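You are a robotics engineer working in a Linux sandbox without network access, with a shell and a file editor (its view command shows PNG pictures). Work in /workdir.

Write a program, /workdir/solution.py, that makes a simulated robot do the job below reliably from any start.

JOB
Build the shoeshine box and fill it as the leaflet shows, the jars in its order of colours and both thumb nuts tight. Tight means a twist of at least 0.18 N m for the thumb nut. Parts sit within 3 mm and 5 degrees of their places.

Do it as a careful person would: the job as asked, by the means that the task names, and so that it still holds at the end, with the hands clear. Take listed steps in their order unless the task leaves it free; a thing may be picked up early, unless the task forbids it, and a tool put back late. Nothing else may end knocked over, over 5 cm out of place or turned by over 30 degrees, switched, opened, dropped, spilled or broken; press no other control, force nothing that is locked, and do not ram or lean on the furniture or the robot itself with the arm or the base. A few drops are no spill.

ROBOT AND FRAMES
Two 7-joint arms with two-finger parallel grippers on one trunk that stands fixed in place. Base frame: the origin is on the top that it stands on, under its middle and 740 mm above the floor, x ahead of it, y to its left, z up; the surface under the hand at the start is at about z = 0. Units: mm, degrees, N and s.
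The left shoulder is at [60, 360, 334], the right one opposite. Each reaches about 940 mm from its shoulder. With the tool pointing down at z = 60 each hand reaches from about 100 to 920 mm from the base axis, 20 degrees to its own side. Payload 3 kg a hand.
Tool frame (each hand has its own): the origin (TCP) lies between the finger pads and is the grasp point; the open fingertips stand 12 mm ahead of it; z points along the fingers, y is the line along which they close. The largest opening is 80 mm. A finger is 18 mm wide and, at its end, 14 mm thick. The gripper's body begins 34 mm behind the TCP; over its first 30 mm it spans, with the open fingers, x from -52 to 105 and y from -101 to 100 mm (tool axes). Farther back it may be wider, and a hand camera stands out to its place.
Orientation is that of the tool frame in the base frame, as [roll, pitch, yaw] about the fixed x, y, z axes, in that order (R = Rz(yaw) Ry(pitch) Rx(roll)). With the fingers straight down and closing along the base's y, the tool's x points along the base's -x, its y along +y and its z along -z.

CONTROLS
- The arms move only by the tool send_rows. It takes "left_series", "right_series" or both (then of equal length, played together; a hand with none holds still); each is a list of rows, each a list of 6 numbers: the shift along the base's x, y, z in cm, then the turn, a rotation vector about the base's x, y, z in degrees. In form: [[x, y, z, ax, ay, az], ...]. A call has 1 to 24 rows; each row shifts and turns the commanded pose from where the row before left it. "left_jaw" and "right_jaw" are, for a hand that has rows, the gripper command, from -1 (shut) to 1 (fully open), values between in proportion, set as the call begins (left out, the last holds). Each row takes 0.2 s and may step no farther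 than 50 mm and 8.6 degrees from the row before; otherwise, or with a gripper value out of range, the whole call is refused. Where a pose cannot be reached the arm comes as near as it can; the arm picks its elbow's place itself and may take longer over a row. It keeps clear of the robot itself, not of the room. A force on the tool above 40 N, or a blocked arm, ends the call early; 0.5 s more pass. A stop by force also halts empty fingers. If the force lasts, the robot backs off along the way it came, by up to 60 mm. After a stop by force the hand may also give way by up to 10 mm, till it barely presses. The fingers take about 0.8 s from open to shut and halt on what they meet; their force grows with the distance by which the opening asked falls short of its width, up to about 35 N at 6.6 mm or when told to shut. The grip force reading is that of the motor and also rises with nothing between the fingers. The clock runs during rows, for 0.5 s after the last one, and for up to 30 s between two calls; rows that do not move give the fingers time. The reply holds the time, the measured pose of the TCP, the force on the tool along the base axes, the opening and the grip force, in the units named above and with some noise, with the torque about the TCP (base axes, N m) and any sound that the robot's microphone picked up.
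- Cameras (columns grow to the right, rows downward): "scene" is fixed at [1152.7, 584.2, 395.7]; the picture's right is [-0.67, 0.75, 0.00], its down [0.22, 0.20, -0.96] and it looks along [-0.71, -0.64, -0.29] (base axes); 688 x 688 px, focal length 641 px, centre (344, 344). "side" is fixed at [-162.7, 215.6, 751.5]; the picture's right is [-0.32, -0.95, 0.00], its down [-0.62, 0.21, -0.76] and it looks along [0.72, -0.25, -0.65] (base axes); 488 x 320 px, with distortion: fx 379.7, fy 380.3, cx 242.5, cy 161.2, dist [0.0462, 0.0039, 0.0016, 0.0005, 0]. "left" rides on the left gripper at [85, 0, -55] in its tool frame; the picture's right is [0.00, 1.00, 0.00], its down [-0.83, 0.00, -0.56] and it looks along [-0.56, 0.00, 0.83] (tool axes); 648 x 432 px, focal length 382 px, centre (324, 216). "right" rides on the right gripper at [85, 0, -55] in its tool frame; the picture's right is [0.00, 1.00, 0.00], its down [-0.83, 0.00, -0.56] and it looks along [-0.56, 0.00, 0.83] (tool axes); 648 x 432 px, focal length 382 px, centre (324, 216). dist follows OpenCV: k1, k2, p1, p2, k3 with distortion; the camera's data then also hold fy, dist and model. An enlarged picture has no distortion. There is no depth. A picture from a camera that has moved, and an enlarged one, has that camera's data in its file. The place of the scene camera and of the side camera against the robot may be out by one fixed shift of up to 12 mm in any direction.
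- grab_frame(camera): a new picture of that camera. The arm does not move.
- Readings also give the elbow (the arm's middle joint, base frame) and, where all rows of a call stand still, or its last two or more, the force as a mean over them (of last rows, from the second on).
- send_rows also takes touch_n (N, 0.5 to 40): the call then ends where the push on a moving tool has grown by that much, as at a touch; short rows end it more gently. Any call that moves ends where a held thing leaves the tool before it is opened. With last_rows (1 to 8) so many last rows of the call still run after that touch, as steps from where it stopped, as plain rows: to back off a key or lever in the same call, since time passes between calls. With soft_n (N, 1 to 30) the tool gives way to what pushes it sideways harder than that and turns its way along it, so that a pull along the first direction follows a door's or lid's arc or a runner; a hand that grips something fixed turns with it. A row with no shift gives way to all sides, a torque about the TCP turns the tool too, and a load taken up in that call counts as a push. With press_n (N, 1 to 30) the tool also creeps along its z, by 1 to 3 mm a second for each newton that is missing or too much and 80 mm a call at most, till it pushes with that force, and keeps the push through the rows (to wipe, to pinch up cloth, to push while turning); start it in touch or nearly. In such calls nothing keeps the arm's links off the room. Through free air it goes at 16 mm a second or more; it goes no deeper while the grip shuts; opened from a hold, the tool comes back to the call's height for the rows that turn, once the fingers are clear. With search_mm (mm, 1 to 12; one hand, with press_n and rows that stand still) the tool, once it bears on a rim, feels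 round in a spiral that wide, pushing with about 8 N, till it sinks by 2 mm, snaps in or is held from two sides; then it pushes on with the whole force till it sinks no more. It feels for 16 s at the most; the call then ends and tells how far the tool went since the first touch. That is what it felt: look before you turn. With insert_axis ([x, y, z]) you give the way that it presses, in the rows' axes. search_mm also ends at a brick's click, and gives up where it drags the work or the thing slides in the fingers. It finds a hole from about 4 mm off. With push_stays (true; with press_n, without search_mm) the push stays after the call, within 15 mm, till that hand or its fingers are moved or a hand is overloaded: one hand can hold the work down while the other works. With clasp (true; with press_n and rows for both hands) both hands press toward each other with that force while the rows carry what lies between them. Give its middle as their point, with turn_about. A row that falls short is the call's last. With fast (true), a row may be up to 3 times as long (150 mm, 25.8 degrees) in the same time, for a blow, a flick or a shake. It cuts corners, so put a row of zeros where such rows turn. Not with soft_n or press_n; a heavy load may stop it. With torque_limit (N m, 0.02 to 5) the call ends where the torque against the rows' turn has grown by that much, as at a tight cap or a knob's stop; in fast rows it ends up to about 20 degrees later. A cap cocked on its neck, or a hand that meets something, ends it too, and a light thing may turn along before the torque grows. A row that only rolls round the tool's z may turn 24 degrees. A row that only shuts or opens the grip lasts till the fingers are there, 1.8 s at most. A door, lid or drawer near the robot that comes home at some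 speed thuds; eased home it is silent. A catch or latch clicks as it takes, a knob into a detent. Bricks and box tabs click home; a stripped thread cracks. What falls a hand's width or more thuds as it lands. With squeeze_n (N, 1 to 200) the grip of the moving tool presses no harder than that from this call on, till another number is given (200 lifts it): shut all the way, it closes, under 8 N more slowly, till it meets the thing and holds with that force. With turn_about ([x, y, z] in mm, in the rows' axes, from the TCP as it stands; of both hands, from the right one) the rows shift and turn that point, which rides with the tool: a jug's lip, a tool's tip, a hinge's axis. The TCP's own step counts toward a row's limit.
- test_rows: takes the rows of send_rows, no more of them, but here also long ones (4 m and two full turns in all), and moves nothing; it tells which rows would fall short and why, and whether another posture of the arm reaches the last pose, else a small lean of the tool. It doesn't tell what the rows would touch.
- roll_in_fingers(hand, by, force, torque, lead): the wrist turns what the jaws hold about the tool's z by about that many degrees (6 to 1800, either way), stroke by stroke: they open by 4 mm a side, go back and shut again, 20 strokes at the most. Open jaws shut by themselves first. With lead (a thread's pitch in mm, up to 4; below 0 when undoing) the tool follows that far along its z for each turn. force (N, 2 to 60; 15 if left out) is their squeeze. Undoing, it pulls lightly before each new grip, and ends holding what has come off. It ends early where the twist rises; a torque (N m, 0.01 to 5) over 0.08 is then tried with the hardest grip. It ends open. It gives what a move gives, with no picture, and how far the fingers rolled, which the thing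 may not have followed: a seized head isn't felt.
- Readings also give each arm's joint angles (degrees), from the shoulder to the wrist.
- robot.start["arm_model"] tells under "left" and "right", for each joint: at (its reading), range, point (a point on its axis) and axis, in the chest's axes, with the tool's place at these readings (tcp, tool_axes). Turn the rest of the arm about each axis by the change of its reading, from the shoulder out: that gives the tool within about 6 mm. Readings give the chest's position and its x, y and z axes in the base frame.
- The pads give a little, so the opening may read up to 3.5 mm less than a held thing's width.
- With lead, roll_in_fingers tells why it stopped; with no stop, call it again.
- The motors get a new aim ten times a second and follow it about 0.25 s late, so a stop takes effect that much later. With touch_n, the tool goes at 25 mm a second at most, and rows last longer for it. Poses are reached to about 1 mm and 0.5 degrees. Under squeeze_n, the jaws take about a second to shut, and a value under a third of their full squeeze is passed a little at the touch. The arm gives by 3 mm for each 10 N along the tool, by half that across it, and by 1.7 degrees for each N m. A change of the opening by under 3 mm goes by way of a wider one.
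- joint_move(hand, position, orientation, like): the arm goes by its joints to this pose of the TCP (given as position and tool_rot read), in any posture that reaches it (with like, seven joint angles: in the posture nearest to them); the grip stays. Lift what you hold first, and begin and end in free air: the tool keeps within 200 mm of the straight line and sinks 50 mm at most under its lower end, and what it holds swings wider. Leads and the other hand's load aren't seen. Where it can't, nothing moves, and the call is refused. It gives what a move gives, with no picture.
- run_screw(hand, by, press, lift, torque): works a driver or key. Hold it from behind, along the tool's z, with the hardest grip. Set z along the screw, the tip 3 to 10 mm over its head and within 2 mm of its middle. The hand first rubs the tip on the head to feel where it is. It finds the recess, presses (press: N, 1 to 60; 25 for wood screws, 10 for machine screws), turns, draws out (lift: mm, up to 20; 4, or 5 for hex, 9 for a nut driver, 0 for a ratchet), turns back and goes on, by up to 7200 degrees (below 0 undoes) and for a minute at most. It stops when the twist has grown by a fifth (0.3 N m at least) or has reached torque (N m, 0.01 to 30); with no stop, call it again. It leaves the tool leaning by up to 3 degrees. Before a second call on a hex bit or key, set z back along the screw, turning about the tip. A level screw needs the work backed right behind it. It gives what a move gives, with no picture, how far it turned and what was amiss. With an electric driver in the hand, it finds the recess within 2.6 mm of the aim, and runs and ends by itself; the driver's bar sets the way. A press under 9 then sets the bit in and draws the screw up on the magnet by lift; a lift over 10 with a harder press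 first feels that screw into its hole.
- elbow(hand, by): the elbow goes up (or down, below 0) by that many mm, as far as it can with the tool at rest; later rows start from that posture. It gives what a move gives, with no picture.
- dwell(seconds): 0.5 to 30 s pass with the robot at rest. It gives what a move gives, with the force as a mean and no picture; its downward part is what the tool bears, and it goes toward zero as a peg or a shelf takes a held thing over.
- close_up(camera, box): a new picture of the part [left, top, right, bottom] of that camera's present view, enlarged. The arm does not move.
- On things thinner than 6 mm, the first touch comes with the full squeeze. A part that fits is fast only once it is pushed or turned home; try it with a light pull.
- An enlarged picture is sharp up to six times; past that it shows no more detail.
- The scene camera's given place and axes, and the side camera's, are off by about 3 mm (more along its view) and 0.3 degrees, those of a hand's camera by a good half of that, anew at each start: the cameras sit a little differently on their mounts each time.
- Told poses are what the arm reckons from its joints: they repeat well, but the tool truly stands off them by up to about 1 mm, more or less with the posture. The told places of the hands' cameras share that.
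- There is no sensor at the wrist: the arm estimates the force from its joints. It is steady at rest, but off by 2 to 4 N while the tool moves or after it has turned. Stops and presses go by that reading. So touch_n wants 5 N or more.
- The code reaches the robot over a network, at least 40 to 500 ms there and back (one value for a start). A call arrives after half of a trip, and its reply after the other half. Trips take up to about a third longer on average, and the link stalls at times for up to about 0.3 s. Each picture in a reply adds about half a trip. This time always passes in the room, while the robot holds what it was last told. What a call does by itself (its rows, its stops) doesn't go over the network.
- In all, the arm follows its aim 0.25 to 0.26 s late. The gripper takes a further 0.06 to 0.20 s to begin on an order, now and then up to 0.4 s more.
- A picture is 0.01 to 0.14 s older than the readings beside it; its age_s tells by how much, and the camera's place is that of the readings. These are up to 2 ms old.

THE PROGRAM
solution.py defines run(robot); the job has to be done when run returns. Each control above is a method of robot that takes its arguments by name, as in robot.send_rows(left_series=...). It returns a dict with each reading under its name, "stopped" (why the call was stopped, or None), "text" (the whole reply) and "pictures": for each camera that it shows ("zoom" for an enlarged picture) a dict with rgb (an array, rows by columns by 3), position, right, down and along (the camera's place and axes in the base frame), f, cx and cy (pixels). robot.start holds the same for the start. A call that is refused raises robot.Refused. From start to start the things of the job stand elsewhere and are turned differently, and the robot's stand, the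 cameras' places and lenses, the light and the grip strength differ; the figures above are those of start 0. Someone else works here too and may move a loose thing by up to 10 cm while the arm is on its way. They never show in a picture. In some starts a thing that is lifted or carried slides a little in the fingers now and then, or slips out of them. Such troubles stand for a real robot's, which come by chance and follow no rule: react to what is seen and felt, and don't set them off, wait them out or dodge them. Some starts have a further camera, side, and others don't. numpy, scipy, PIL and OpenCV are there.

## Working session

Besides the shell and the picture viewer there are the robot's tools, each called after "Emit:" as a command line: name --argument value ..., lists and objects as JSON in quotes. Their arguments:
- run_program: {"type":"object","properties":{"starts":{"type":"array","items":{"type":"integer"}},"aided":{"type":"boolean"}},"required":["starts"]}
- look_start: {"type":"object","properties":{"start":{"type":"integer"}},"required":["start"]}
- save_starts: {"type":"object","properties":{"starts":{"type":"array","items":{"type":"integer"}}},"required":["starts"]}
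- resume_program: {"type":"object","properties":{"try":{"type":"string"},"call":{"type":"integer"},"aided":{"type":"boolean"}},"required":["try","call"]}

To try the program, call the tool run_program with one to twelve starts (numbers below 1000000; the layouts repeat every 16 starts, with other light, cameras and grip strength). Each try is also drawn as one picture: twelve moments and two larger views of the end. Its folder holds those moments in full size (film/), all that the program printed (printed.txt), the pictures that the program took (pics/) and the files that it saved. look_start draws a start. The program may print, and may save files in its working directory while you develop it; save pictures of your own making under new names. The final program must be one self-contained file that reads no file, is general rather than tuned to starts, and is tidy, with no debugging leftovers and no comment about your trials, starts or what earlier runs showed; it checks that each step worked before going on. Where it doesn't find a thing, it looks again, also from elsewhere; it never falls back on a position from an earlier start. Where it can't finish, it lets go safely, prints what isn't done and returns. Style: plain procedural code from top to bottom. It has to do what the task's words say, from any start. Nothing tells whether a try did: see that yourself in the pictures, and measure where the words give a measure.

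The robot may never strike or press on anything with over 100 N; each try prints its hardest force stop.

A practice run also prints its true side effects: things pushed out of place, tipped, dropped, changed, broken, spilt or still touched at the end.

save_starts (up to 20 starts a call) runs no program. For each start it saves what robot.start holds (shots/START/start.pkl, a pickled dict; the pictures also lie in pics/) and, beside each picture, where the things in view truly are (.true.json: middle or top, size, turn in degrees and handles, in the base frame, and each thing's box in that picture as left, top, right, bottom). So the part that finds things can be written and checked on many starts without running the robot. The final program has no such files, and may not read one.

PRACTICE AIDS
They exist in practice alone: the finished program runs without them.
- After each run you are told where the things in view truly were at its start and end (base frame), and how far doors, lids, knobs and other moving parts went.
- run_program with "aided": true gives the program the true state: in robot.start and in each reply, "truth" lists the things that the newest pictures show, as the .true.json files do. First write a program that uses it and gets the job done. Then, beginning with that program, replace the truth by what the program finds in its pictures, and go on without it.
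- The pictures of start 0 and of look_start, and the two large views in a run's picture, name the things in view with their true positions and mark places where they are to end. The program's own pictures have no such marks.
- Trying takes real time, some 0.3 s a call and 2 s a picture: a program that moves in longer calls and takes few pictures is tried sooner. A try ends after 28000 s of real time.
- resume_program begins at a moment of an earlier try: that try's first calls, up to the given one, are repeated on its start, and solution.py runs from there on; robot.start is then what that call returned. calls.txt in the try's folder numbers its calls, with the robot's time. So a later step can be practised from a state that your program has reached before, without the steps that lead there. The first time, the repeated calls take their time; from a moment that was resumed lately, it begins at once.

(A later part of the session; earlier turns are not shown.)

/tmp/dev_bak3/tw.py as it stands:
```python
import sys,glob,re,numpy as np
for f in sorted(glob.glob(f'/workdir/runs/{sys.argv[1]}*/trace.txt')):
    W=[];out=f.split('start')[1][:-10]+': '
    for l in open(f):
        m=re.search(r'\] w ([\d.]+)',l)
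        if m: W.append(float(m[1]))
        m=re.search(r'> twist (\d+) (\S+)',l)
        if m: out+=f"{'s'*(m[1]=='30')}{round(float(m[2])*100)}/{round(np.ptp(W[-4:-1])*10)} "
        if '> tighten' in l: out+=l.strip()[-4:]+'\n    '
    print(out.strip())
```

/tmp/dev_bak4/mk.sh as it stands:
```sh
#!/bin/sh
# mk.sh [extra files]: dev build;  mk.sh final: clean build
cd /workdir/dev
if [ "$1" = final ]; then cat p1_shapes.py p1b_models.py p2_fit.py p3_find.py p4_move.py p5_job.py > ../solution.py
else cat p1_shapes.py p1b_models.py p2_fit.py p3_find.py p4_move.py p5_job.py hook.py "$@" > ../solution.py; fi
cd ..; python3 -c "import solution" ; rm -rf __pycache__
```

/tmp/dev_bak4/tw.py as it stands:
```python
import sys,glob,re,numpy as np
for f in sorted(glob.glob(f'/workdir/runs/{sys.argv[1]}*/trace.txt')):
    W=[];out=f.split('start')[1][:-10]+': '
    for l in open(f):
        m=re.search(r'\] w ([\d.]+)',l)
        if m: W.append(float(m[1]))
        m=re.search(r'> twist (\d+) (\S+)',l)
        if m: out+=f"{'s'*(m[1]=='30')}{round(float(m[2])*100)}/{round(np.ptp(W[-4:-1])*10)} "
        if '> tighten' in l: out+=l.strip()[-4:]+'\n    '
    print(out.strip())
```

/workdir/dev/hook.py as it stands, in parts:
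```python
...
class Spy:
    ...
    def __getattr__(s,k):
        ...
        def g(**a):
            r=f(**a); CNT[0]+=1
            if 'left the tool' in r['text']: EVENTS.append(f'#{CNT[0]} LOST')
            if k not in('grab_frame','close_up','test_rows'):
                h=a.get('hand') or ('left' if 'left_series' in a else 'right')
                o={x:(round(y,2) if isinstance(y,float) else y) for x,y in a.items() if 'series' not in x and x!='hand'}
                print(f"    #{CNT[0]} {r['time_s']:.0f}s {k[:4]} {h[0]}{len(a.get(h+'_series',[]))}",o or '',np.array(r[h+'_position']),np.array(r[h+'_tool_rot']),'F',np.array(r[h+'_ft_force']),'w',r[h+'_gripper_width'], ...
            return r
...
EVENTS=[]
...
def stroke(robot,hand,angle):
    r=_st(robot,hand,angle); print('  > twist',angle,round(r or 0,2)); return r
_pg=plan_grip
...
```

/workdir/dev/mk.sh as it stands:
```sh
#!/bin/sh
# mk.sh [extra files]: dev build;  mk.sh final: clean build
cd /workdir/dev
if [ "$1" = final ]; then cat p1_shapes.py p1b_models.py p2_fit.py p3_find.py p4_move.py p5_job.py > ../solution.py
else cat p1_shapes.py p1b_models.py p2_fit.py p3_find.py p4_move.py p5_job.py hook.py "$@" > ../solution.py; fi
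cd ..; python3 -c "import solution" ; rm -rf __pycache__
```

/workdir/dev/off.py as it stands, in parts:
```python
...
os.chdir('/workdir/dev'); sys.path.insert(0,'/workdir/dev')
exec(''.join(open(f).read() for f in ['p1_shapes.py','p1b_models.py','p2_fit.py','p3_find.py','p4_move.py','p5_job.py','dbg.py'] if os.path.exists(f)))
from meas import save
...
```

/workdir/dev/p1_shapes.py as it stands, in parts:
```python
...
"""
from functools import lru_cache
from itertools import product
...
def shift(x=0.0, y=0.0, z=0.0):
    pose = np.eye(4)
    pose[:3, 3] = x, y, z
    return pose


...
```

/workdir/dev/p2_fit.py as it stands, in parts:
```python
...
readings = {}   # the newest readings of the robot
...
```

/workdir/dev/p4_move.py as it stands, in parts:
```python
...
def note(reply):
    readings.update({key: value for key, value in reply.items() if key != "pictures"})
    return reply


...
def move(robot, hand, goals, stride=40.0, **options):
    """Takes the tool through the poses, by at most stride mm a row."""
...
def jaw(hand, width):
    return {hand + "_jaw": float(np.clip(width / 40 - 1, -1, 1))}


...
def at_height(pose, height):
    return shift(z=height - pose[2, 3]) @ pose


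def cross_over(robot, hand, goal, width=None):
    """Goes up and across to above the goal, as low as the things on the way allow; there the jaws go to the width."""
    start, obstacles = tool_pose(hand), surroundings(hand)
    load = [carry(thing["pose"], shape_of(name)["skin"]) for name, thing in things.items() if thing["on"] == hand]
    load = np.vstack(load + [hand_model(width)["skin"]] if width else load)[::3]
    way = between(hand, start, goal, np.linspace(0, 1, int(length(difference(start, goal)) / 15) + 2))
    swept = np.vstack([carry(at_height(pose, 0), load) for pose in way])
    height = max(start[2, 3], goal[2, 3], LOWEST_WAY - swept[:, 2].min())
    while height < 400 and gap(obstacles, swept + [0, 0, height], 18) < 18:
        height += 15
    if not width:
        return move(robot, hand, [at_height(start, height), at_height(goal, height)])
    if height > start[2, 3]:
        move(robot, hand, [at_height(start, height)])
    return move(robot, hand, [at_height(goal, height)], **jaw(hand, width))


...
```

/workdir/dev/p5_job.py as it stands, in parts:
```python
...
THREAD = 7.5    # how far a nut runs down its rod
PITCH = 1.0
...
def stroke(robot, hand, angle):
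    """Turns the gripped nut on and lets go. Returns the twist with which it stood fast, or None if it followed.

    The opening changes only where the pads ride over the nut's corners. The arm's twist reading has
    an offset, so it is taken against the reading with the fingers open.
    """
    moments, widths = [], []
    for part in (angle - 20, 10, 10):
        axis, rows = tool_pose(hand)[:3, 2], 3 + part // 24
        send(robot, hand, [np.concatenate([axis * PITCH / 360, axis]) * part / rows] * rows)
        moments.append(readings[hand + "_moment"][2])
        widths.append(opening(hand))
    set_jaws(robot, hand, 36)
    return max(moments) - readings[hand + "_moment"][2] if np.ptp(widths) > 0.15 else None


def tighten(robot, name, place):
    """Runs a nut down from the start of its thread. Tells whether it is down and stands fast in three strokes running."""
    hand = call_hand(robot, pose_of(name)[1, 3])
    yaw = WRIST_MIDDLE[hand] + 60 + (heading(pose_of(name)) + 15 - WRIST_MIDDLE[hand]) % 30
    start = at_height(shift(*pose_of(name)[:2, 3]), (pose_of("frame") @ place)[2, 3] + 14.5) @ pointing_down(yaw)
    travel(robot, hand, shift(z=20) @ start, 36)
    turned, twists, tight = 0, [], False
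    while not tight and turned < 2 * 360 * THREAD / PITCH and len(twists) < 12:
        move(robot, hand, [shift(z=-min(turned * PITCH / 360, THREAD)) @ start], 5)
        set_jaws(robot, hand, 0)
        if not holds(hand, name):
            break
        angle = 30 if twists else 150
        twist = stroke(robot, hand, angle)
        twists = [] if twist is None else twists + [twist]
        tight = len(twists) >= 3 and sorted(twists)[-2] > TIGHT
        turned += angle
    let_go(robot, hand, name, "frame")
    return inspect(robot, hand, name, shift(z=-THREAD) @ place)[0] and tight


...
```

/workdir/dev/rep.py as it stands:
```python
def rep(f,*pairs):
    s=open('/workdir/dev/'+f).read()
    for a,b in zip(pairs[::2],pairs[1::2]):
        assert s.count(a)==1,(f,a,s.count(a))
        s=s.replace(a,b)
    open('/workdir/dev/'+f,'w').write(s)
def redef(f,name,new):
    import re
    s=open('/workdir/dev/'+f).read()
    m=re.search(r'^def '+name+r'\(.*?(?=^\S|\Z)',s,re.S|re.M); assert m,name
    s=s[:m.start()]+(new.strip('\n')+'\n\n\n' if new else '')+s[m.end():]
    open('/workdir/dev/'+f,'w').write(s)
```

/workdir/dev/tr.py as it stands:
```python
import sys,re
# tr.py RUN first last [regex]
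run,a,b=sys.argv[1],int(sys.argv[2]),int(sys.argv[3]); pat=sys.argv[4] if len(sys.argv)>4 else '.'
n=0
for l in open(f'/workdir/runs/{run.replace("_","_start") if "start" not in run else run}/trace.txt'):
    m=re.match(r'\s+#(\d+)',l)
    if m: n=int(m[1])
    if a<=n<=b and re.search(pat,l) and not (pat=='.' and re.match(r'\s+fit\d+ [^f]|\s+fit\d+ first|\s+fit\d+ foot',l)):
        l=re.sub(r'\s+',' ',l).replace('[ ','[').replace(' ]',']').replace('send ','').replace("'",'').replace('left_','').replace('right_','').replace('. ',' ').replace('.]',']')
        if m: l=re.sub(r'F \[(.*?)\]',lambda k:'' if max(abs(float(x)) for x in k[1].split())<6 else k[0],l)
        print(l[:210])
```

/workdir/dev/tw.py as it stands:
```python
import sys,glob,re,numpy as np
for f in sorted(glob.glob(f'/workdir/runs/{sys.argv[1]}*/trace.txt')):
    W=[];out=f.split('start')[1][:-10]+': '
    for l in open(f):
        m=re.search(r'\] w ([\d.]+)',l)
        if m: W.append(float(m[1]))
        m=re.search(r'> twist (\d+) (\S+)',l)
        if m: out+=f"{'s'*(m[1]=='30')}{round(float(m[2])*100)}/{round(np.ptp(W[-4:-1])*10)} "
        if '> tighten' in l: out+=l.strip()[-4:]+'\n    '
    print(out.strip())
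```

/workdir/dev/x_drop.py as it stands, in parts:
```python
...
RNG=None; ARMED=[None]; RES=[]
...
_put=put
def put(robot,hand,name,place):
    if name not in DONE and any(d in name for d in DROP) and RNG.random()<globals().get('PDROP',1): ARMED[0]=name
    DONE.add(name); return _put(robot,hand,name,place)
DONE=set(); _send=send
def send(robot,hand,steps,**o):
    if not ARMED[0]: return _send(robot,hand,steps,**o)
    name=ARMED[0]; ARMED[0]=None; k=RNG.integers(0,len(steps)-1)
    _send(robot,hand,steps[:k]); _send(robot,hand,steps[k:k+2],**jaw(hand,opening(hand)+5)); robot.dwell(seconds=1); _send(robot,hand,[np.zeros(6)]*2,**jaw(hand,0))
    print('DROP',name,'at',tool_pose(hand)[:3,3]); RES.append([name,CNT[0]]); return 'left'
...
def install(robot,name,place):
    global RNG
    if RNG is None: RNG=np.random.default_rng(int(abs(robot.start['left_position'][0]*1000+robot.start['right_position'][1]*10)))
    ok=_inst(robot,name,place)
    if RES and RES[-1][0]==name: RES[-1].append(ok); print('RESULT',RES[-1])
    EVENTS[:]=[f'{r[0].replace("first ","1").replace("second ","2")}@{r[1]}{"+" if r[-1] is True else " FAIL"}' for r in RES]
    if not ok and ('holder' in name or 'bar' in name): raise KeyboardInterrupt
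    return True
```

```bash
cd /workdir/dev; export OMP_NUM_THREADS=1 OPENBLAS_NUM_THREADS=1
python3 - <<'EOF'
from rep import *
rep('p1_shapes.py','from functools import','from contextlib import suppress\nfrom functools import')
rep('p4_move.py','''def cross_over(robot''','''def unwind(robot, hand):
    """Brings the elbow back over the arm's line, since with every move it may wander farther to the side."""
    joints = np.array(readings[hand + "_joint angles"])
    low, high = robot.start["arm_model"][hand]["range"][6]
    if abs(joints[2]) > 15 and low + 25 < joints[6] < high - 25:
        with suppress(robot.Refused):
            note(robot.joint_move(hand=hand, position=readings[hand + "_position"],
                                  orientation=readings[hand + "_tool_rot"],
                                  like=(joints + joints[2] * np.array([1, 0, -1, 0, 0, 0, 0])).tolist()))


def cross_over(robot''',
'''    if not width:
        return move(robot, hand, [at_height(start, height), at_height(goal, height)])
    if height > start[2, 3]:
        move(robot, hand, [at_height(start, height)])
    return move(robot, hand, [at_height(goal, height)], **jaw(hand, width))
''','''    if width and height > start[2, 3]:
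        move(robot, hand, [at_height(start, height)])
    stopped = move(robot, hand, [at_height(start, height), at_height(goal, height)], **jaw(hand, width) if width else {})
    if not stopped:
        unwind(robot, hand)
    return stopped
''')
rep('hook.py',"'E%.0f'%r[h+'_elbow'][1],","'E%.0f'%r[h+'_elbow'][1],'J%.0f'%r[h+'_joint angles'][2],",
"            if k not in(","            if 'leant' in r['text']: EVENTS.append(f'#{CNT[0]} LEANT')\n            if k not in(")
EOF
python3 tr.py 026_58 195 232 | grep -v "fit[0-9]" | sed 's/ w [0-9.]* E[-0-9]*//' | cut -c1-110; cat t_bias.py
```

```text
 #196 338s l14 {touch_n: 10} [378.3 155.3 41.2] [-167.4 -14.8 84.7]  
 best110 brush on None L=0.76 d[-0 0.4 0.5 0 -0.1 0] at [378 155 9] lean 0 
 #198 340s l2 {jaw: -1.0} [378.6 155.1 42] [-167.6 -14.8 84.8]  
 #199 342s l6 [378.1 155.8 70.9] [-167.4 -14.8 84.8]  
 > take(left,brush)=True 
 #200 346s l14 [456.4 -88.9 162.9] [-179.8 -14.5 88.9]  
 best113 brush on left L=0.64 d[0.6 -0.3 -3.8 -0.4 -0.1 -0.4] at [457 -89 127] lean 0 
 > measure(left,brush)=0.66 
 #203 352s l11 [456.6 -88.2 72.6] [-178.7 -15.2 89.5]  
 best117 brush on left L=0.68 d[0 0.1 -0 0.4 -0 0.2] at [456 -87 36] lean 1 
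 > measure(left,brush)=0.7 
 #206 356s l1 [455 -88.4 68.4] [-179.1 -14.9 89.6]  
 #207 357s l1 [455.7 -87.4 68.4] [-179.1 -14.9 89.6]  
 #208 359s l10 {touch_n: 10} [456 -88.3 62.1] [-179.4 -15 89.2]  stopped in row 7 (left hand) touch 
 best121 brush on left L=0.65 d[0.4 0.1 0.3 0.1 -1 -0.1] at [456 -87 26] lean 1 
 > measure(left,brush)=0.69 
 #211 363s l2 [456.9 -88.2 71.8] [-178.1 -14.7 89.3]  
 best125 brush on left L=0.69 d[0.1 0.3 -0.2 0.8 -0.2 0.3] at [456 -87 36] lean 1 
 > measure(left,brush)=0.72 
 #214 366s l1 [455.3 -88.3 68] [-178.5 -14.3 89.4]  
 #215 367s l1 [456.4 -88.5 67.3] [-178.5 -14.4 89.4]  
 #216 372s l24 {touch_n: 10} [456.6 -88.4 62.9] [-178.7 -14.3 89.2]  
 #217 374s l9 {touch_n: 10} [456.5 -88.7 62.3] [-178.6 -14.3 89.1]  stopped in row 4 (left hand) touch 
 best129 brush on left L=0.67 d[0.6 0.3 -0.2 0.5 -1.1 -0.3] at [456 -88 26] lean 1 
 > measure(left,brush)=0.7 
 #220 378s l2 [455.9 -87.7 71.7] [-178.4 -13.2 89.6]  
 best133 brush on left L=0.66 d[-0.1 0.3 0.1 0.7 0.1 0.1] at [455 -88 36] lean 1 
 > measure(left,brush)=0.76 
 #223 381s l1 [456.2 -89.3 68.1] [-178.3 -13.9 90]  
 #224 382s l1 [455.7 -88.6 67.5] [-178.3 -13.9 89.6]  
 #225 388s l24 {touch_n: 10} [455.4 -89 62.3] [-178.3 -13.9 89.5]  
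 #226 390s l8 {touch_n: 10} [455.6 -89 49] [-178.3 -13.9 89.6]  
 best137 brush on left L=0.68 d[0.1 0.8 0.8 1.4 -0 -0.2] at [455 -88 14] lean 2 
 > measure(left,brush)=0.68 
 > put(left,brush)=True 
 #229 394s l2 {jaw: 0.18} [455.6 -89 47.8] [-178.3 -13.9 89.5]  
 #230 396s l6 [454.8 -88.8 93] [-178.3 -13.9 89.5]  
 #231 398s l5 [500.1 -88.6 107.8] [-178.2 -13.9 89.5]  
 best141 brush on frame L=0.74 d[1.8 -1.2 1 -1.1 0.2 0.5] at [456 -89 12] lean 0 
 > measure(left,brush)=0.8 
 > inspect(left,brush)=(True, True)[-0.7 -0.9 -1.4 -0.1 0.3 0.1] 
== first dauber after call 233 
 > plan left grip 0 in 0.4s 
exec(open('/workdir/dev/off.py').read())
P=dict(steps_for(COLOURS)); R={}
for f in sorted(sum([glob.glob(f'../runs/{a}*/log.pkl') for a in sys.argv[1:]],[])):
    L=pickle.load(open(f,'rb'))['log']; last={}
    for e in L:
        if 'spreads' in e:
            n=list(e['spreads'])[0]
            if n in P and e['after'][0][n]['on'] in HANDS: last[n]=e
    for n,e in last.items():
        things.clear(); things.update(e['after'][0]); readings.update(e['readings'])
        p=inverse(pose_of('frame')@P[n])@pose_of(n); a=(heading(p)+90)%180-90
        r=np.r_[p[:2,3],np.radians(a)*kind_of(n)['ends'][1,0]]
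        if abs(r).max()<4: R.setdefault(n,[]).append(r)
for n,r in R.items(): r=np.array(r); print(f'{n:18s}',len(r),r.mean(0),r.std(0),abs(r).max(0))
```

```bash
cd /workdir/dev; sed -i 's/\*\*jaw(hand, width) if width else {})/**jaws)/; s/^    stopped = move(robot, hand, \[at_height(start, height), at_height(goal, height)\]/    jaws = jaw(hand, width) if width else {}\n&/' p4_move.py; grep -n -A20 "^def cross_over" p4_move.py | tail -10; ./mk.sh
```

```text
106-        move(robot, hand, [at_height(start, height)])
107-    jaws = jaw(hand, width) if width else {}
108-    stopped = move(robot, hand, [at_height(start, height), at_height(goal, height)], **jaws)
109-    if not stopped:
110-        unwind(robot, hand)
111-    return stopped
112-
113-
114-def travel(robot, hand, goal, width=None):
115-    stopped = cross_over(robot, hand, goal, width)
```

Emit:
run_program --starts '[56,61,62,63,64,65]'

```text
start 56: the program ran to its end; ended at 1549 s after 755 calls; force stops 0; side effects: none; picture: runs/028_start56/film.png
truly, at the start (base frame, mm): shine box frame middle [492.0, -89.0, 81.0], turned 88.0 degrees; side panel middle [498.0, -452.0, 34.0], turned 89.0 degrees; end panel middle [410.0, -450.0, 70.0], turned 89.0 degrees; dauber middle [384.0, 275.0, 61.0], turned -91.0 degrees; side panel middle [454.0, -451.0, 34.0], turned 89.0 degrees; end panel middle [366.0, -449.0, 70.0], turned 89.0 degrees; dauber middle [385.0, 330.0, 61.0], turned -91.0 degrees; jar holder middle [635.0, 215.0, 17.0], turned 89.0 degrees; brush holder middle [549.0, 217.0, 17.0], turned 89.0 degrees; black shoe cream jar middle [466.0, 219.0, 33.0], turned -91.0 degrees; red shoe cream jar middle [467.0, 304.0, 33.0], turned -91.0 degrees; blue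 shoe cream jar middle [464.0, 134.0, 33.0], turned -91.0 degrees; buffing brush middle [381.0, 160.0, 29.0], turned 89.0 degrees; top bar middle [558.0, -453.0, 23.0], turned 89.0 degrees; footrest middle [634.0, -499.0, 28.0], turned 89.0 degrees; thumb nut middle [636.0, -392.0, 16.0], turned -91.0 degrees
truly, at the end (base frame, mm): shine box frame middle [495.0, -89.0, 81.0], turned 87.0 degrees; side panel middle [569.0, -91.0, 39.0], turned 87.0 degrees; end panel middle [501.0, 40.0, 75.0], turned -3.0 degrees; dauber middle [455.0, -171.0, 66.0], turned 161.0 degrees; side panel middle [420.0, -85.0, 39.0], turned 87.0 degrees; end panel middle [489.0, -218.0, 75.0], turned -3.0 degrees; dauber middle [462.0, -1.0, 66.0], turned -140.0 degrees; jar holder middle [530.0, -90.0, 22.0], turned 87.0 degrees; brush holder middle [459.0, -87.0, 22.0], turned 87.0 degrees; black shoe cream jar middle [526.0, -158.0, 38.0], turned -105.0 degrees; red shoe cream jar middle [530.0, -90.0, 38.0], turned -30.0 degrees; blue shoe cream jar middle [533.0, -23.0, 38.0], turned -107.0 degrees; buffing brush middle [460.0, -86.0, 34.0], turned 87.0 degrees; top bar middle [495.0, -89.0, 142.0], turned 87.0 degrees; footrest middle [495.0, -89.0, 153.0], turned 87.0 degrees; thumb nut middle [489.0, -201.0, 155.0], turned -121.0 degrees
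last: ['footrest'] #92 take(brush holder); #100 locate(brush holder); #319 sway end; #438 sway top; #441 sway top; #743 sway foo

start 61: the program ran to its end; ended at 1300 s after 749 calls; force stops 0; side effects: none; picture: runs/028_start61/film.png
truly, at the start (base frame, mm): shine box frame middle [500.0, -93.0, 81.0], turned 90.0 degrees; side panel middle [500.0, -403.0, 34.0], turned 90.0 degrees; end panel middle [412.0, -403.0, 70.0], turned 90.0 degrees; dauber middle [388.0, 277.0, 61.0], turned -94.0 degrees; side panel middle [456.0, -403.0, 34.0], turned 90.0 degrees; end panel middle [368.0, -403.0, 70.0], turned 90.0 degrees; dauber middle [391.0, 331.0, 61.0], turned -94.0 degrees; jar holder middle [636.0, 206.0, 17.0], turned 86.0 degrees; brush holder middle [550.0, 211.0, 17.0], turned 86.0 degrees; black shoe cream jar middle [467.0, 217.0, 33.0], turned -94.0 degrees; red shoe cream jar middle [473.0, 301.0, 33.0], turned -94.0 degrees; blue shoe cream jar middle [462.0, 132.0, 33.0], turned -94.0 degrees; buffing brush middle [381.0, 162.0, 29.0], turned 87.0 degrees; top bar middle [560.0, -403.0, 23.0], turned 90.0 degrees; footrest middle [637.0, -448.0, 28.0], turned 90.0 degrees; thumb nut middle [637.0, -341.0, 16.0], turned -90.0 degrees
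truly, at the end (base frame, mm): shine box frame middle [502.0, -93.0, 81.0], turned 89.0 degrees; side panel middle [577.0, -94.0, 39.0], turned 89.0 degrees; end panel middle [504.0, 36.0, 75.0], turned -1.0 degrees; dauber middle [467.0, -7.0, 66.0], turned -140.0 degrees; side panel middle [427.0, -92.0, 39.0], turned 89.0 degrees; end panel middle [500.0, -222.0, 75.0], turned -1.0 degrees; dauber middle [465.0, -177.0, 66.0], turned 161.0 degrees; jar holder middle [538.0, -93.0, 22.0], turned 89.0 degrees; brush holder middle [466.0, -92.0, 22.0], turned 89.0 degrees; black shoe cream jar middle [537.0, -162.0, 38.0], turned -106.0 degrees; red shoe cream jar middle [538.0, -94.0, 38.0], turned -103.0 degrees; blue shoe cream jar middle [539.0, -26.0, 38.0], turned -92.0 degrees; buffing brush middle [466.0, -92.0, 34.0], turned 89.0 degrees; top bar middle [502.0, -93.0, 142.0], turned 89.0 degrees; footrest middle [502.0, -93.0, 153.0], turned 89.0 degrees; thumb nut middle [504.0, 19.0, 155.0], turned -157.0 degrees
last: ['footrest'] #145 take(red jar); #153 locate(red jar); #389 LOST; #389 put(second side panel); #397 locate(second side panel)

start 62: the program ran to its end; ended at 1528 s after 762 calls; force stops 0; side effects: none; picture: runs/028_start62/film.png
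truly, at the start (base frame, mm): shine box frame middle [485.0, -92.0, 81.0], turned 91.0 degrees; side panel middle [500.0, -403.0, 34.0], turned 90.0 degrees; end panel middle [412.0, -403.0, 70.0], turned 90.0 degrees; dauber middle [388.0, 267.0, 61.0], turned -88.0 degrees; side panel middle [456.0, -403.0, 34.0], turned 90.0 degrees; end panel middle [368.0, -403.0, 70.0], turned 90.0 degrees; dauber middle [385.0, 322.0, 61.0], turned -88.0 degrees; jar holder middle [642.0, 223.0, 17.0], turned 92.0 degrees; brush holder middle [556.0, 219.0, 17.0], turned 92.0 degrees; black shoe cream jar middle [473.0, 215.0, 33.0], turned -88.0 degrees; red shoe cream jar middle [469.0, 300.0, 33.0], turned -88.0 degrees; blue shoe cream jar middle [477.0, 130.0, 33.0], turned -88.0 degrees; buffing brush middle [393.0, 152.0, 29.0], turned 93.0 degrees; top bar middle [560.0, -403.0, 23.0], turned 90.0 degrees; footrest middle [637.0, -448.0, 28.0], turned 90.0 degrees; thumb nut middle [637.0, -341.0, 16.0], turned -90.0 degrees
truly, at the end (base frame, mm): shine box frame middle [488.0, -91.0, 81.0], turned 89.0 degrees; side panel middle [563.0, -93.0, 39.0], turned 89.0 degrees; end panel middle [490.0, 37.0, 75.0], turned -1.0 degrees; dauber middle [454.0, -6.0, 66.0], turned -134.0 degrees; side panel middle [413.0, -90.0, 39.0], turned 89.0 degrees; end panel middle [486.0, -220.0, 75.0], turned -1.0 degrees; dauber middle [451.0, -176.0, 66.0], turned 164.0 degrees; jar holder middle [524.0, -92.0, 22.0], turned 89.0 degrees; brush holder middle [452.0, -90.0, 22.0], turned 89.0 degrees; black shoe cream jar middle [522.0, -160.0, 38.0], turned -101.0 degrees; red shoe cream jar middle [524.0, -92.0, 38.0], turned -27.0 degrees; blue shoe cream jar middle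 [525.0, -24.0, 38.0], turned -85.0 degrees; buffing brush middle [454.0, -91.0, 34.0], turned 89.0 degrees; top bar middle [488.0, -91.0, 142.0], turned 89.0 degrees; footrest middle [488.0, -91.0, 153.0], turned 88.0 degrees; thumb nut middle [486.0, -203.0, 155.0], turned -124.0 degrees
last: ['footrest'] #205 LOST; #205 put(brush); #213 locate(brush); #255 slid first dauber

start 63: the program ran to its end; ended at 1387 s after 728 calls; force stops 0; side effects: none; picture: runs/028_start63/film.png
truly, at the start (base frame, mm): shine box frame middle [488.0, -86.0, 81.0], turned 89.0 degrees; side panel middle [500.0, -403.0, 34.0], turned 90.0 degrees; end panel middle [412.0, -403.0, 70.0], turned 90.0 degrees; dauber middle [385.0, 272.0, 61.0], turned -90.0 degrees; side panel middle [456.0, -403.0, 34.0], turned 90.0 degrees; end panel middle [368.0, -403.0, 70.0], turned 90.0 degrees; dauber middle [385.0, 327.0, 61.0], turned -90.0 degrees; jar holder middle [637.0, 217.0, 17.0], turned 90.0 degrees; brush holder middle [551.0, 217.0, 17.0], turned 90.0 degrees; black shoe cream jar middle [468.0, 217.0, 33.0], turned -90.0 degrees; red shoe cream jar middle [468.0, 302.0, 33.0], turned -90.0 degrees; blue shoe cream jar middle [468.0, 132.0, 33.0], turned -90.0 degrees; buffing brush middle [385.0, 157.0, 29.0], turned 90.0 degrees; top bar middle [560.0, -403.0, 23.0], turned 90.0 degrees; footrest middle [637.0, -448.0, 28.0], turned 90.0 degrees; thumb nut middle [637.0, -341.0, 16.0], turned -90.0 degrees
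truly, at the end (base frame, mm): shine box frame middle [491.0, -86.0, 81.0], turned 88.0 degrees; side panel middle [566.0, -88.0, 39.0], turned 88.0 degrees; end panel middle [494.0, 43.0, 75.0], turned -2.0 degrees; dauber middle [458.0, -1.0, 66.0], turned -136.0 degrees; side panel middle [416.0, -84.0, 39.0], turned 88.0 degrees; end panel middle [488.0, -215.0, 75.0], turned -2.0 degrees; dauber middle [453.0, -170.0, 66.0], turned 164.0 degrees; jar holder middle [527.0, -87.0, 22.0], turned 88.0 degrees; brush holder middle [455.0, -85.0, 22.0], turned 88.0 degrees; black shoe cream jar middle [524.0, -155.0, 38.0], turned -105.0 degrees; red shoe cream jar middle [527.0, -88.0, 38.0], turned -30.0 degrees; blue shoe cream jar middle [530.0, -19.0, 38.0], turned -73.0 degrees; buffing brush middle [455.0, -85.0, 34.0], turned 88.0 degrees; top bar middle [491.0, -86.0, 142.0], turned 89.0 degrees; footrest middle [491.0, -86.0, 153.0], turned 88.0 degrees; thumb nut middle [488.0, -198.0, 155.0], turned -122.0 degrees
last: ['footrest'] #327 slid second end panel; #332 sway end; #423 sway top

start 64: the program ran to its end; ended at 1582 s after 728 calls; force stops 0; side effects: none; picture: runs/028_start64/film.png
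truly, at the start (base frame, mm): shine box frame middle [500.0, -93.0, 81.0], turned 90.0 degrees; side panel middle [500.0, -403.0, 34.0], turned 90.0 degrees; end panel middle [412.0, -403.0, 70.0], turned 90.0 degrees; dauber middle [369.0, 276.0, 61.0], turned -91.0 degrees; side panel middle [456.0, -403.0, 34.0], turned 90.0 degrees; end panel middle [368.0, -403.0, 70.0], turned 90.0 degrees; dauber middle [370.0, 331.0, 61.0], turned -91.0 degrees; jar holder middle [621.0, 218.0, 17.0], turned 89.0 degrees; brush holder middle [535.0, 219.0, 17.0], turned 89.0 degrees; black shoe cream jar middle [452.0, 220.0, 33.0], turned -91.0 degrees; red shoe cream jar middle [453.0, 305.0, 33.0], turned -91.0 degrees; blue shoe cream jar middle [450.0, 135.0, 33.0], turned -91.0 degrees; buffing brush middle [368.0, 161.0, 29.0], turned 89.0 degrees; top bar middle [560.0, -403.0, 23.0], turned 90.0 degrees; footrest middle [637.0, -448.0, 28.0], turned 90.0 degrees; thumb nut middle [637.0, -341.0, 16.0], turned -90.0 degrees
truly, at the end (base frame, mm): shine box frame middle [501.0, -94.0, 81.0], turned 89.0 degrees; side panel middle [427.0, -93.0, 39.0], turned 89.0 degrees; end panel middle [503.0, 35.0, 75.0], turned -1.0 degrees; dauber middle [467.0, -9.0, 66.0], turned -136.0 degrees; side panel middle [577.0, -95.0, 39.0], turned 89.0 degrees; end panel middle [500.0, -223.0, 75.0], turned 0.0 degrees; dauber middle [465.0, -179.0, 66.0], turned 164.0 degrees; jar holder middle [537.0, -94.0, 22.0], turned 89.0 degrees; brush holder middle [466.0, -93.0, 22.0], turned 89.0 degrees; black shoe cream jar middle [536.0, -162.0, 38.0], turned -102.0 degrees; red shoe cream jar middle [537.0, -94.0, 38.0], turned -30.0 degrees; blue shoe cream jar middle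 [538.0, -27.0, 38.0], turned -105.0 degrees; buffing brush middle [467.0, -93.0, 34.0], turned 90.0 degrees; top bar middle [501.0, -93.0, 142.0], turned 90.0 degrees; footrest middle [502.0, -93.0, 153.0], turned 90.0 degrees; thumb nut middle [500.0, -206.0, 155.0], turned -128.0 degrees
last: ['footrest'] brush grip12; #219 sway bru; #416 slid top bar

start 65: the program ran to its end; ended at 1440 s after 727 calls; force stops 0; side effects: none; picture: runs/028_start65/film.png
truly, at the start (base frame, mm): shine box frame middle [480.0, -88.0, 81.0], turned 89.0 degrees; side panel middle [500.0, -403.0, 34.0], turned 90.0 degrees; end panel middle [412.0, -403.0, 70.0], turned 90.0 degrees; dauber middle [361.0, 272.0, 61.0], turned -88.0 degrees; side panel middle [456.0, -403.0, 34.0], turned 90.0 degrees; end panel middle [368.0, -403.0, 70.0], turned 90.0 degrees; dauber middle [359.0, 327.0, 61.0], turned -88.0 degrees; jar holder middle [615.0, 226.0, 17.0], turned 92.0 degrees; brush holder middle [529.0, 223.0, 17.0], turned 92.0 degrees; black shoe cream jar middle [446.0, 220.0, 33.0], turned -88.0 degrees; red shoe cream jar middle [443.0, 305.0, 33.0], turned -88.0 degrees; blue shoe cream jar middle [449.0, 135.0, 33.0], turned -88.0 degrees; buffing brush middle [365.0, 158.0, 29.0], turned 92.0 degrees; top bar middle [560.0, -403.0, 23.0], turned 90.0 degrees; footrest middle [637.0, -448.0, 28.0], turned 90.0 degrees; thumb nut middle [637.0, -341.0, 16.0], turned -90.0 degrees
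truly, at the end (base frame, mm): shine box frame middle [481.0, -88.0, 81.0], turned 89.0 degrees; side panel middle [556.0, -88.0, 39.0], turned 89.0 degrees; end panel middle [483.0, 41.0, 75.0], turned -1.0 degrees; dauber middle [446.0, -3.0, 66.0], turned -133.0 degrees; side panel middle [406.0, -87.0, 39.0], turned 89.0 degrees; end panel middle [479.0, -217.0, 75.0], turned -1.0 degrees; dauber middle [443.0, -173.0, 66.0], turned 165.0 degrees; jar holder middle [516.0, -88.0, 22.0], turned 89.0 degrees; brush holder middle [445.0, -87.0, 22.0], turned 89.0 degrees; black shoe cream jar middle [515.0, -157.0, 38.0], turned -101.0 degrees; red shoe cream jar middle [517.0, -89.0, 38.0], turned -28.0 degrees; blue shoe cream jar middle [517.0, -21.0, 38.0], turned -84.0 degrees; buffing brush middle [445.0, -88.0, 34.0], turned 90.0 degrees; top bar middle [480.0, -88.0, 142.0], turned 89.0 degrees; footrest middle [480.0, -88.0, 153.0], turned 89.0 degrees; thumb nut middle [479.0, -200.0, 155.0], turned -130.0 degrees
last: ['footrest'] #419 take(first nut); #429 locate(first nut)
```

```bash
cd /workdir/dev; cp -r /workdir/dev /tmp/dev_bak5; cat > t_j.py <<'EOF'
import glob,re,sys
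for f in sorted(glob.glob(f'../runs/{sys.argv[1]}*/trace.txt')):
    out=[];J=[];E=[];pj=None;pp=None;dev=0
    for l in open(f):
        m=re.match(r'\s+#(\d+) \d+s (\w+) (\w).*?\[([-\d. ]+)\] \[.* E(-?\d+) J(-?\d+)',re.sub(r'\{.*\}','',l))
        if not m: continue
        p=[float(x) for x in m[4].split()]
        if m[2]=='join': out.append(f'{m[3]}{pj}>{m[6]}'); dev=max(dev,max(abs(a-b) for a,b in zip(p,pp)))
        pj=int(m[6]); pp=p; J.append(abs(pj)); E.append(int(m[5]))
    print(f[8:-10],'maxJ',max(J),'E',min(E),max(E),'dev %.1f'%dev,' '.join(out))
EOF
python3 t_j.py 028; python3 tw.py 028 | sed 's/0\/0 /./g'; python3 t_bias.py 026 028
```

```text
028_start56 maxJ 36 E -467 445 dev 0.5 r-20>-6 l16>1 l-30>-11 r17>3 r-16>-0 r22>1 r-36>-14 l21>7 l16>4 l-16>-4 r15>2 r-16>-7 r18>18 r19>19 r17>2 r16>16 r18>6 r-19>-5
028_start61 maxJ 30 E -427 447 dev 0.6 r-20>-6 l20>0 l-30>-11 r17>5 r-16>0 l22>6 l19>3 l20>5 l-17>-4 l17>5 l-16>-6 r18>3 r-16>-4 r20>20 r21>21 r19>4 r16>3 r-16>-4
028_start62 maxJ 30 E -429 445 dev 0.5 r-19>-5 l19>1 l-30>-11 r17>2 r-24>-6 l26>0 l16>2 l-18>-6 r24>3 r-16>-2 r23>11 r18>4 r-15>-2 r16>16 r18>8
028_start63 maxJ 40 E -482 445 dev 0.5 l19>1 l-30>-11 r15>2 r-40>-14 l21>1 l18>4 l-16>-4 l17>6 l-15>-5 r16>2 r-20>-3 r22>10 r23>5 r-20>-4 r17>17 r18>9
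028_start64 maxJ 25 E -426 410 dev 0.5 r-19>-6 l16>2 l-23>-8 r16>1 r-24>-7 l25>0 l20>3 l-15>-5 r23>3 r-15>-3 r21>6 r-21>-3 r15>1 r18>4 r-19>-1
028_start65 maxJ 30 E -435 446 dev 0.7 l16>1 l-30>-11 r-20>-6 l23>2 l18>3 l-17>-5 l-15>-6 r25>1 r-20>-4 r22>2 r-21>-3 r17>2 r-17>0 r17>5 r15>7 r-19>-5
56: ..............39/7 s31/7 s33/3 True
    ..............30/7 s31/3 s21/3 True
61: ..............53/6 s23/6 s50/3 True
    ..............39/6 s24/3 s51/3 True
62: .......4/3 s.......16/6 s22/6 s25/3 True
    ....23/3 s........-4/3 s..54/6 s8/3 s13/3 s30/6 True
63: ..............27/6 s23/6 s28/6 True
    ..............21/6 s24/6 s26/6 True
64: ..............15/5 s45/5 s49/2 True
    ..............16/5 s38/5 s37/5 True
65: ..............42/5 s55/5 s41/5 True
    ..............42/5 s38/5 s39/5 True
jar holder         12 [-0.18 -0.23  0.15] [0.67 0.68 0.23] [1.79 1.63 0.66]
brush holder       12 [-0.21 -0.4   0.13] [0.33 0.22 0.2 ] [0.96 0.58 0.56]
black jar          12 [-0.66 -0.1   0.  ] [0.38 0.38 0.  ] [1.58 0.78 0.  ]
red jar            12 [-0.51 -0.32  0.  ] [0.51 0.32 0.  ] [1.43 0.74 0.  ]
blue jar           12 [-0.3  -0.27  0.  ] [0.7  0.36 0.  ] [1.36 0.73 0.  ]
brush              12 [-0.43 -0.11 -0.13] [0.69 0.41 0.21] [2.39 0.82 0.47]
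first dauber       12 [-0.1  -0.38  0.  ] [0.28 0.47 0.  ] [0.6  1.22 0.  ]
second dauber      12 [ 1.07 -0.76  0.  ] [0.74 0.57 0.  ] [2.2  1.45 0.  ]
first end panel    12 [ 0.31  0.46 -0.04] [0.35 0.14 0.11] [0.96 0.81 0.26]
second end panel   12 [ 0.23  0.4  -0.02] [0.4  0.41 0.17] [0.91 1.03 0.3 ]
first side panel   12 [-0.27  0.09 -0.07] [0.29 0.32 0.23] [0.8  0.84 0.55]
second side panel  12 [-0.16  0.4  -0.02] [0.38 0.27 0.28] [0.73 0.84 0.55]
top bar            12 [ 0.15 -0.02 -0.03] [0.35 0.26 0.31] [0.73 0.52 0.55]
first nut          12 [-0.11  0.25  0.  ] [0.3  0.29 0.  ] [0.72 0.74 0.  ]
second nut         12 [0.36 0.04 0.  ] [0.42 0.28 0.  ] [0.98 0.87 0.  ]
footrest           12 [-0.18 -0.08  0.03] [0.56 0.36 0.17] [1.39 0.7  0.29]
```

View /workdir/runs/028_start62/film.png

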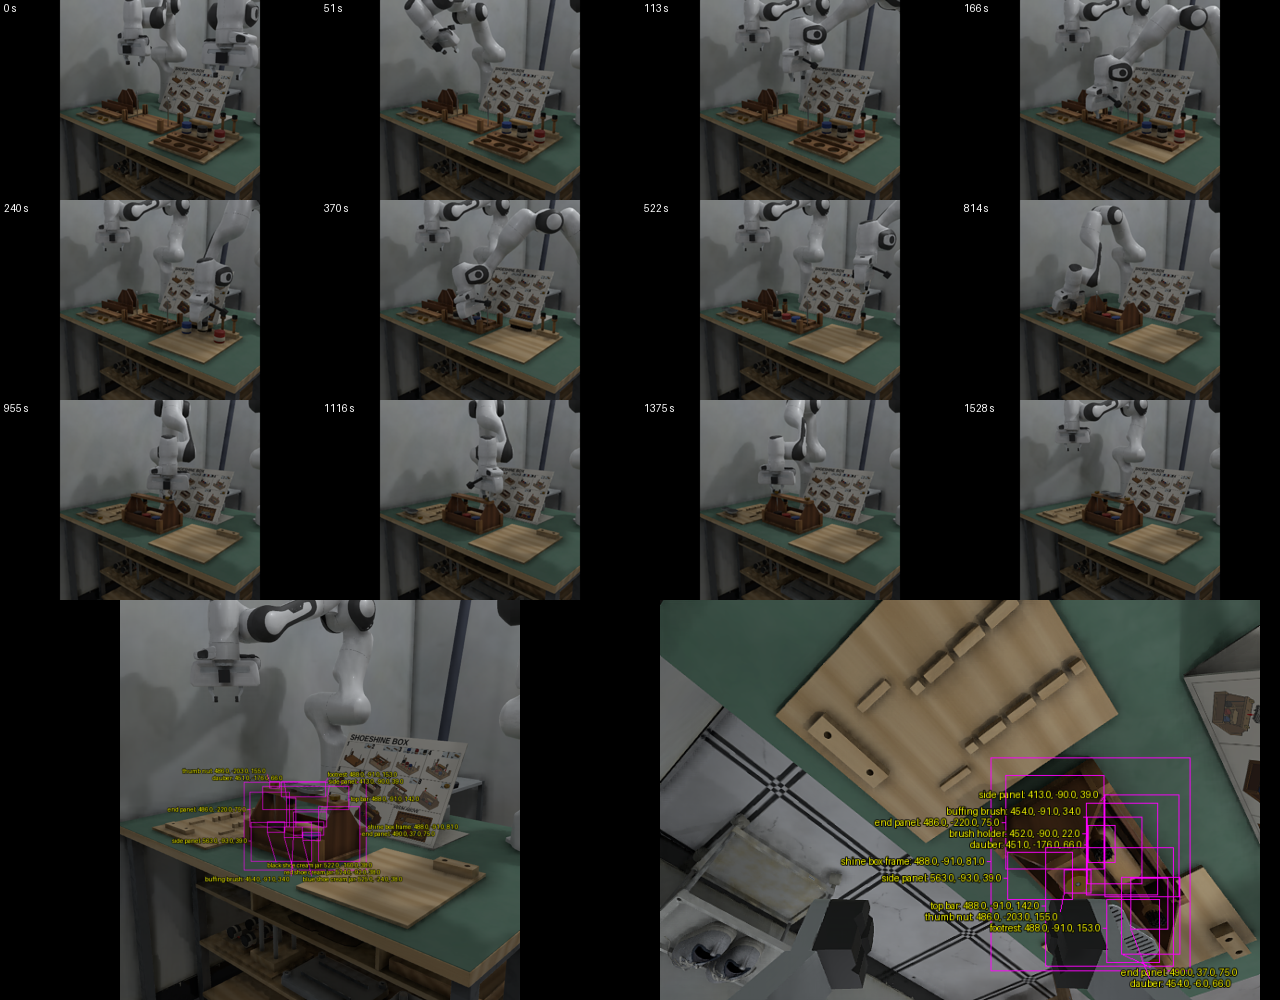

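```bash
cd /workdir/dev; python3 - <<'EOF'
from rep import *
rep('p5_job.py','''Turns the gripped nut on and lets go. Returns the twist with which it stood fast, or None if it followed.''','''Turns the gripped nut on and lets go. Returns the twist, and whether the pads slid round the nut.''',
'''    return max(moments) - readings[hand + "_moment"][2] if np.ptp(widths) > 0.15 else None''','''    return max(moments) - readings[hand + "_moment"][2], np.ptp(widths) > 0.15''',
'''        twist = stroke(robot, hand, angle)
        twists = [] if twist is None else twists + [twist]
''','''        twist, slid = stroke(robot, hand, angle)
        twists = twists + [twist] if slid or run_down > THREAD else []
''',
'''    turned, twists, tight = 0, [], False
    while not tight and turned < 2 * 360 * THREAD / PITCH and len(twists) < 12:
        move(robot, hand, [shift(z=-min(turned * PITCH / 360, THREAD)) @ start], 5)''','''    run_down, twists, tight = 0, [], False
    while not tight and len(twists) < 12:
        move(robot, hand, [shift(z=-min(run_down, THREAD)) @ start], 5)''',
"        turned += angle\n","        run_down += PITCH * angle / 360\n")
rep('hook.py',"round(r or 0,2)","round(r[0],2)")
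s=open('x_drop.py').read()
s=s.replace("    name=ARMED[0]; ARMED[0]=None;","    if len(steps)<3 or RNG.random()<0.3: return _send(robot,hand,steps,**o)\n    name=ARMED[0]; ARMED[0]=None;")
s=s.replace("DONE.add(name); return _put(robot,hand,name,place)","DONE.add(name); r=_put(robot,hand,name,place); ARMED[0]=None; return r")
s=s.replace("('holder' in name or 'bar' in name)","('holder' in name or 'bar' in name or 'panel' in name)")
s=s.replace("    EVENTS[:]=[","    EVENTS[:]=[e for e in EVENTS if 'LEANT' in e]+[")
open('x_drop.py','w').write(s)
EOF
echo "DROP=('bar','nut','footrest')" > /tmp/o.py; ./mk.sh /tmp/o.py x_drop.py; grep -n -A22 "^def tighten" p5_job.py
```

```text
582:def tighten(robot, name, place):
583-    """Runs a nut down from the start of its thread. Tells whether it is down and stands fast in three strokes running."""
584-    hand = call_hand(robot, pose_of(name)[1, 3])
585-    yaw = WRIST_MIDDLE[hand] + 60 + (heading(pose_of(name)) + 15 - WRIST_MIDDLE[hand]) % 30
586-    start = at_height(shift(*pose_of(name)[:2, 3]), (pose_of("frame") @ place)[2, 3] + 14.5) @ pointing_down(yaw)
587-    travel(robot, hand, shift(z=20) @ start, 36)
588-    run_down, twists, tight = 0, [], False
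589-    while not tight and len(twists) < 12:
590-        move(robot, hand, [shift(z=-min(run_down, THREAD)) @ start], 5)
591-        set_jaws(robot, hand, 0)
592-        if not holds(hand, name):
593-            break
594-        angle = 30 if twists else 150
595-        twist, slid = stroke(robot, hand, angle)
596-        twists = twists + [twist] if slid or run_down > THREAD else []
597-        tight = len(twists) >= 3 and sorted(twists)[-2] > TIGHT
598-        run_down += PITCH * angle / 360
599-    let_go(robot, hand, name, "frame")
600-    return inspect(robot, hand, name, shift(z=-THREAD) @ place)[0] and tight
601-
602-
603-# ---------------------------------------------------------------- the job
604-
```

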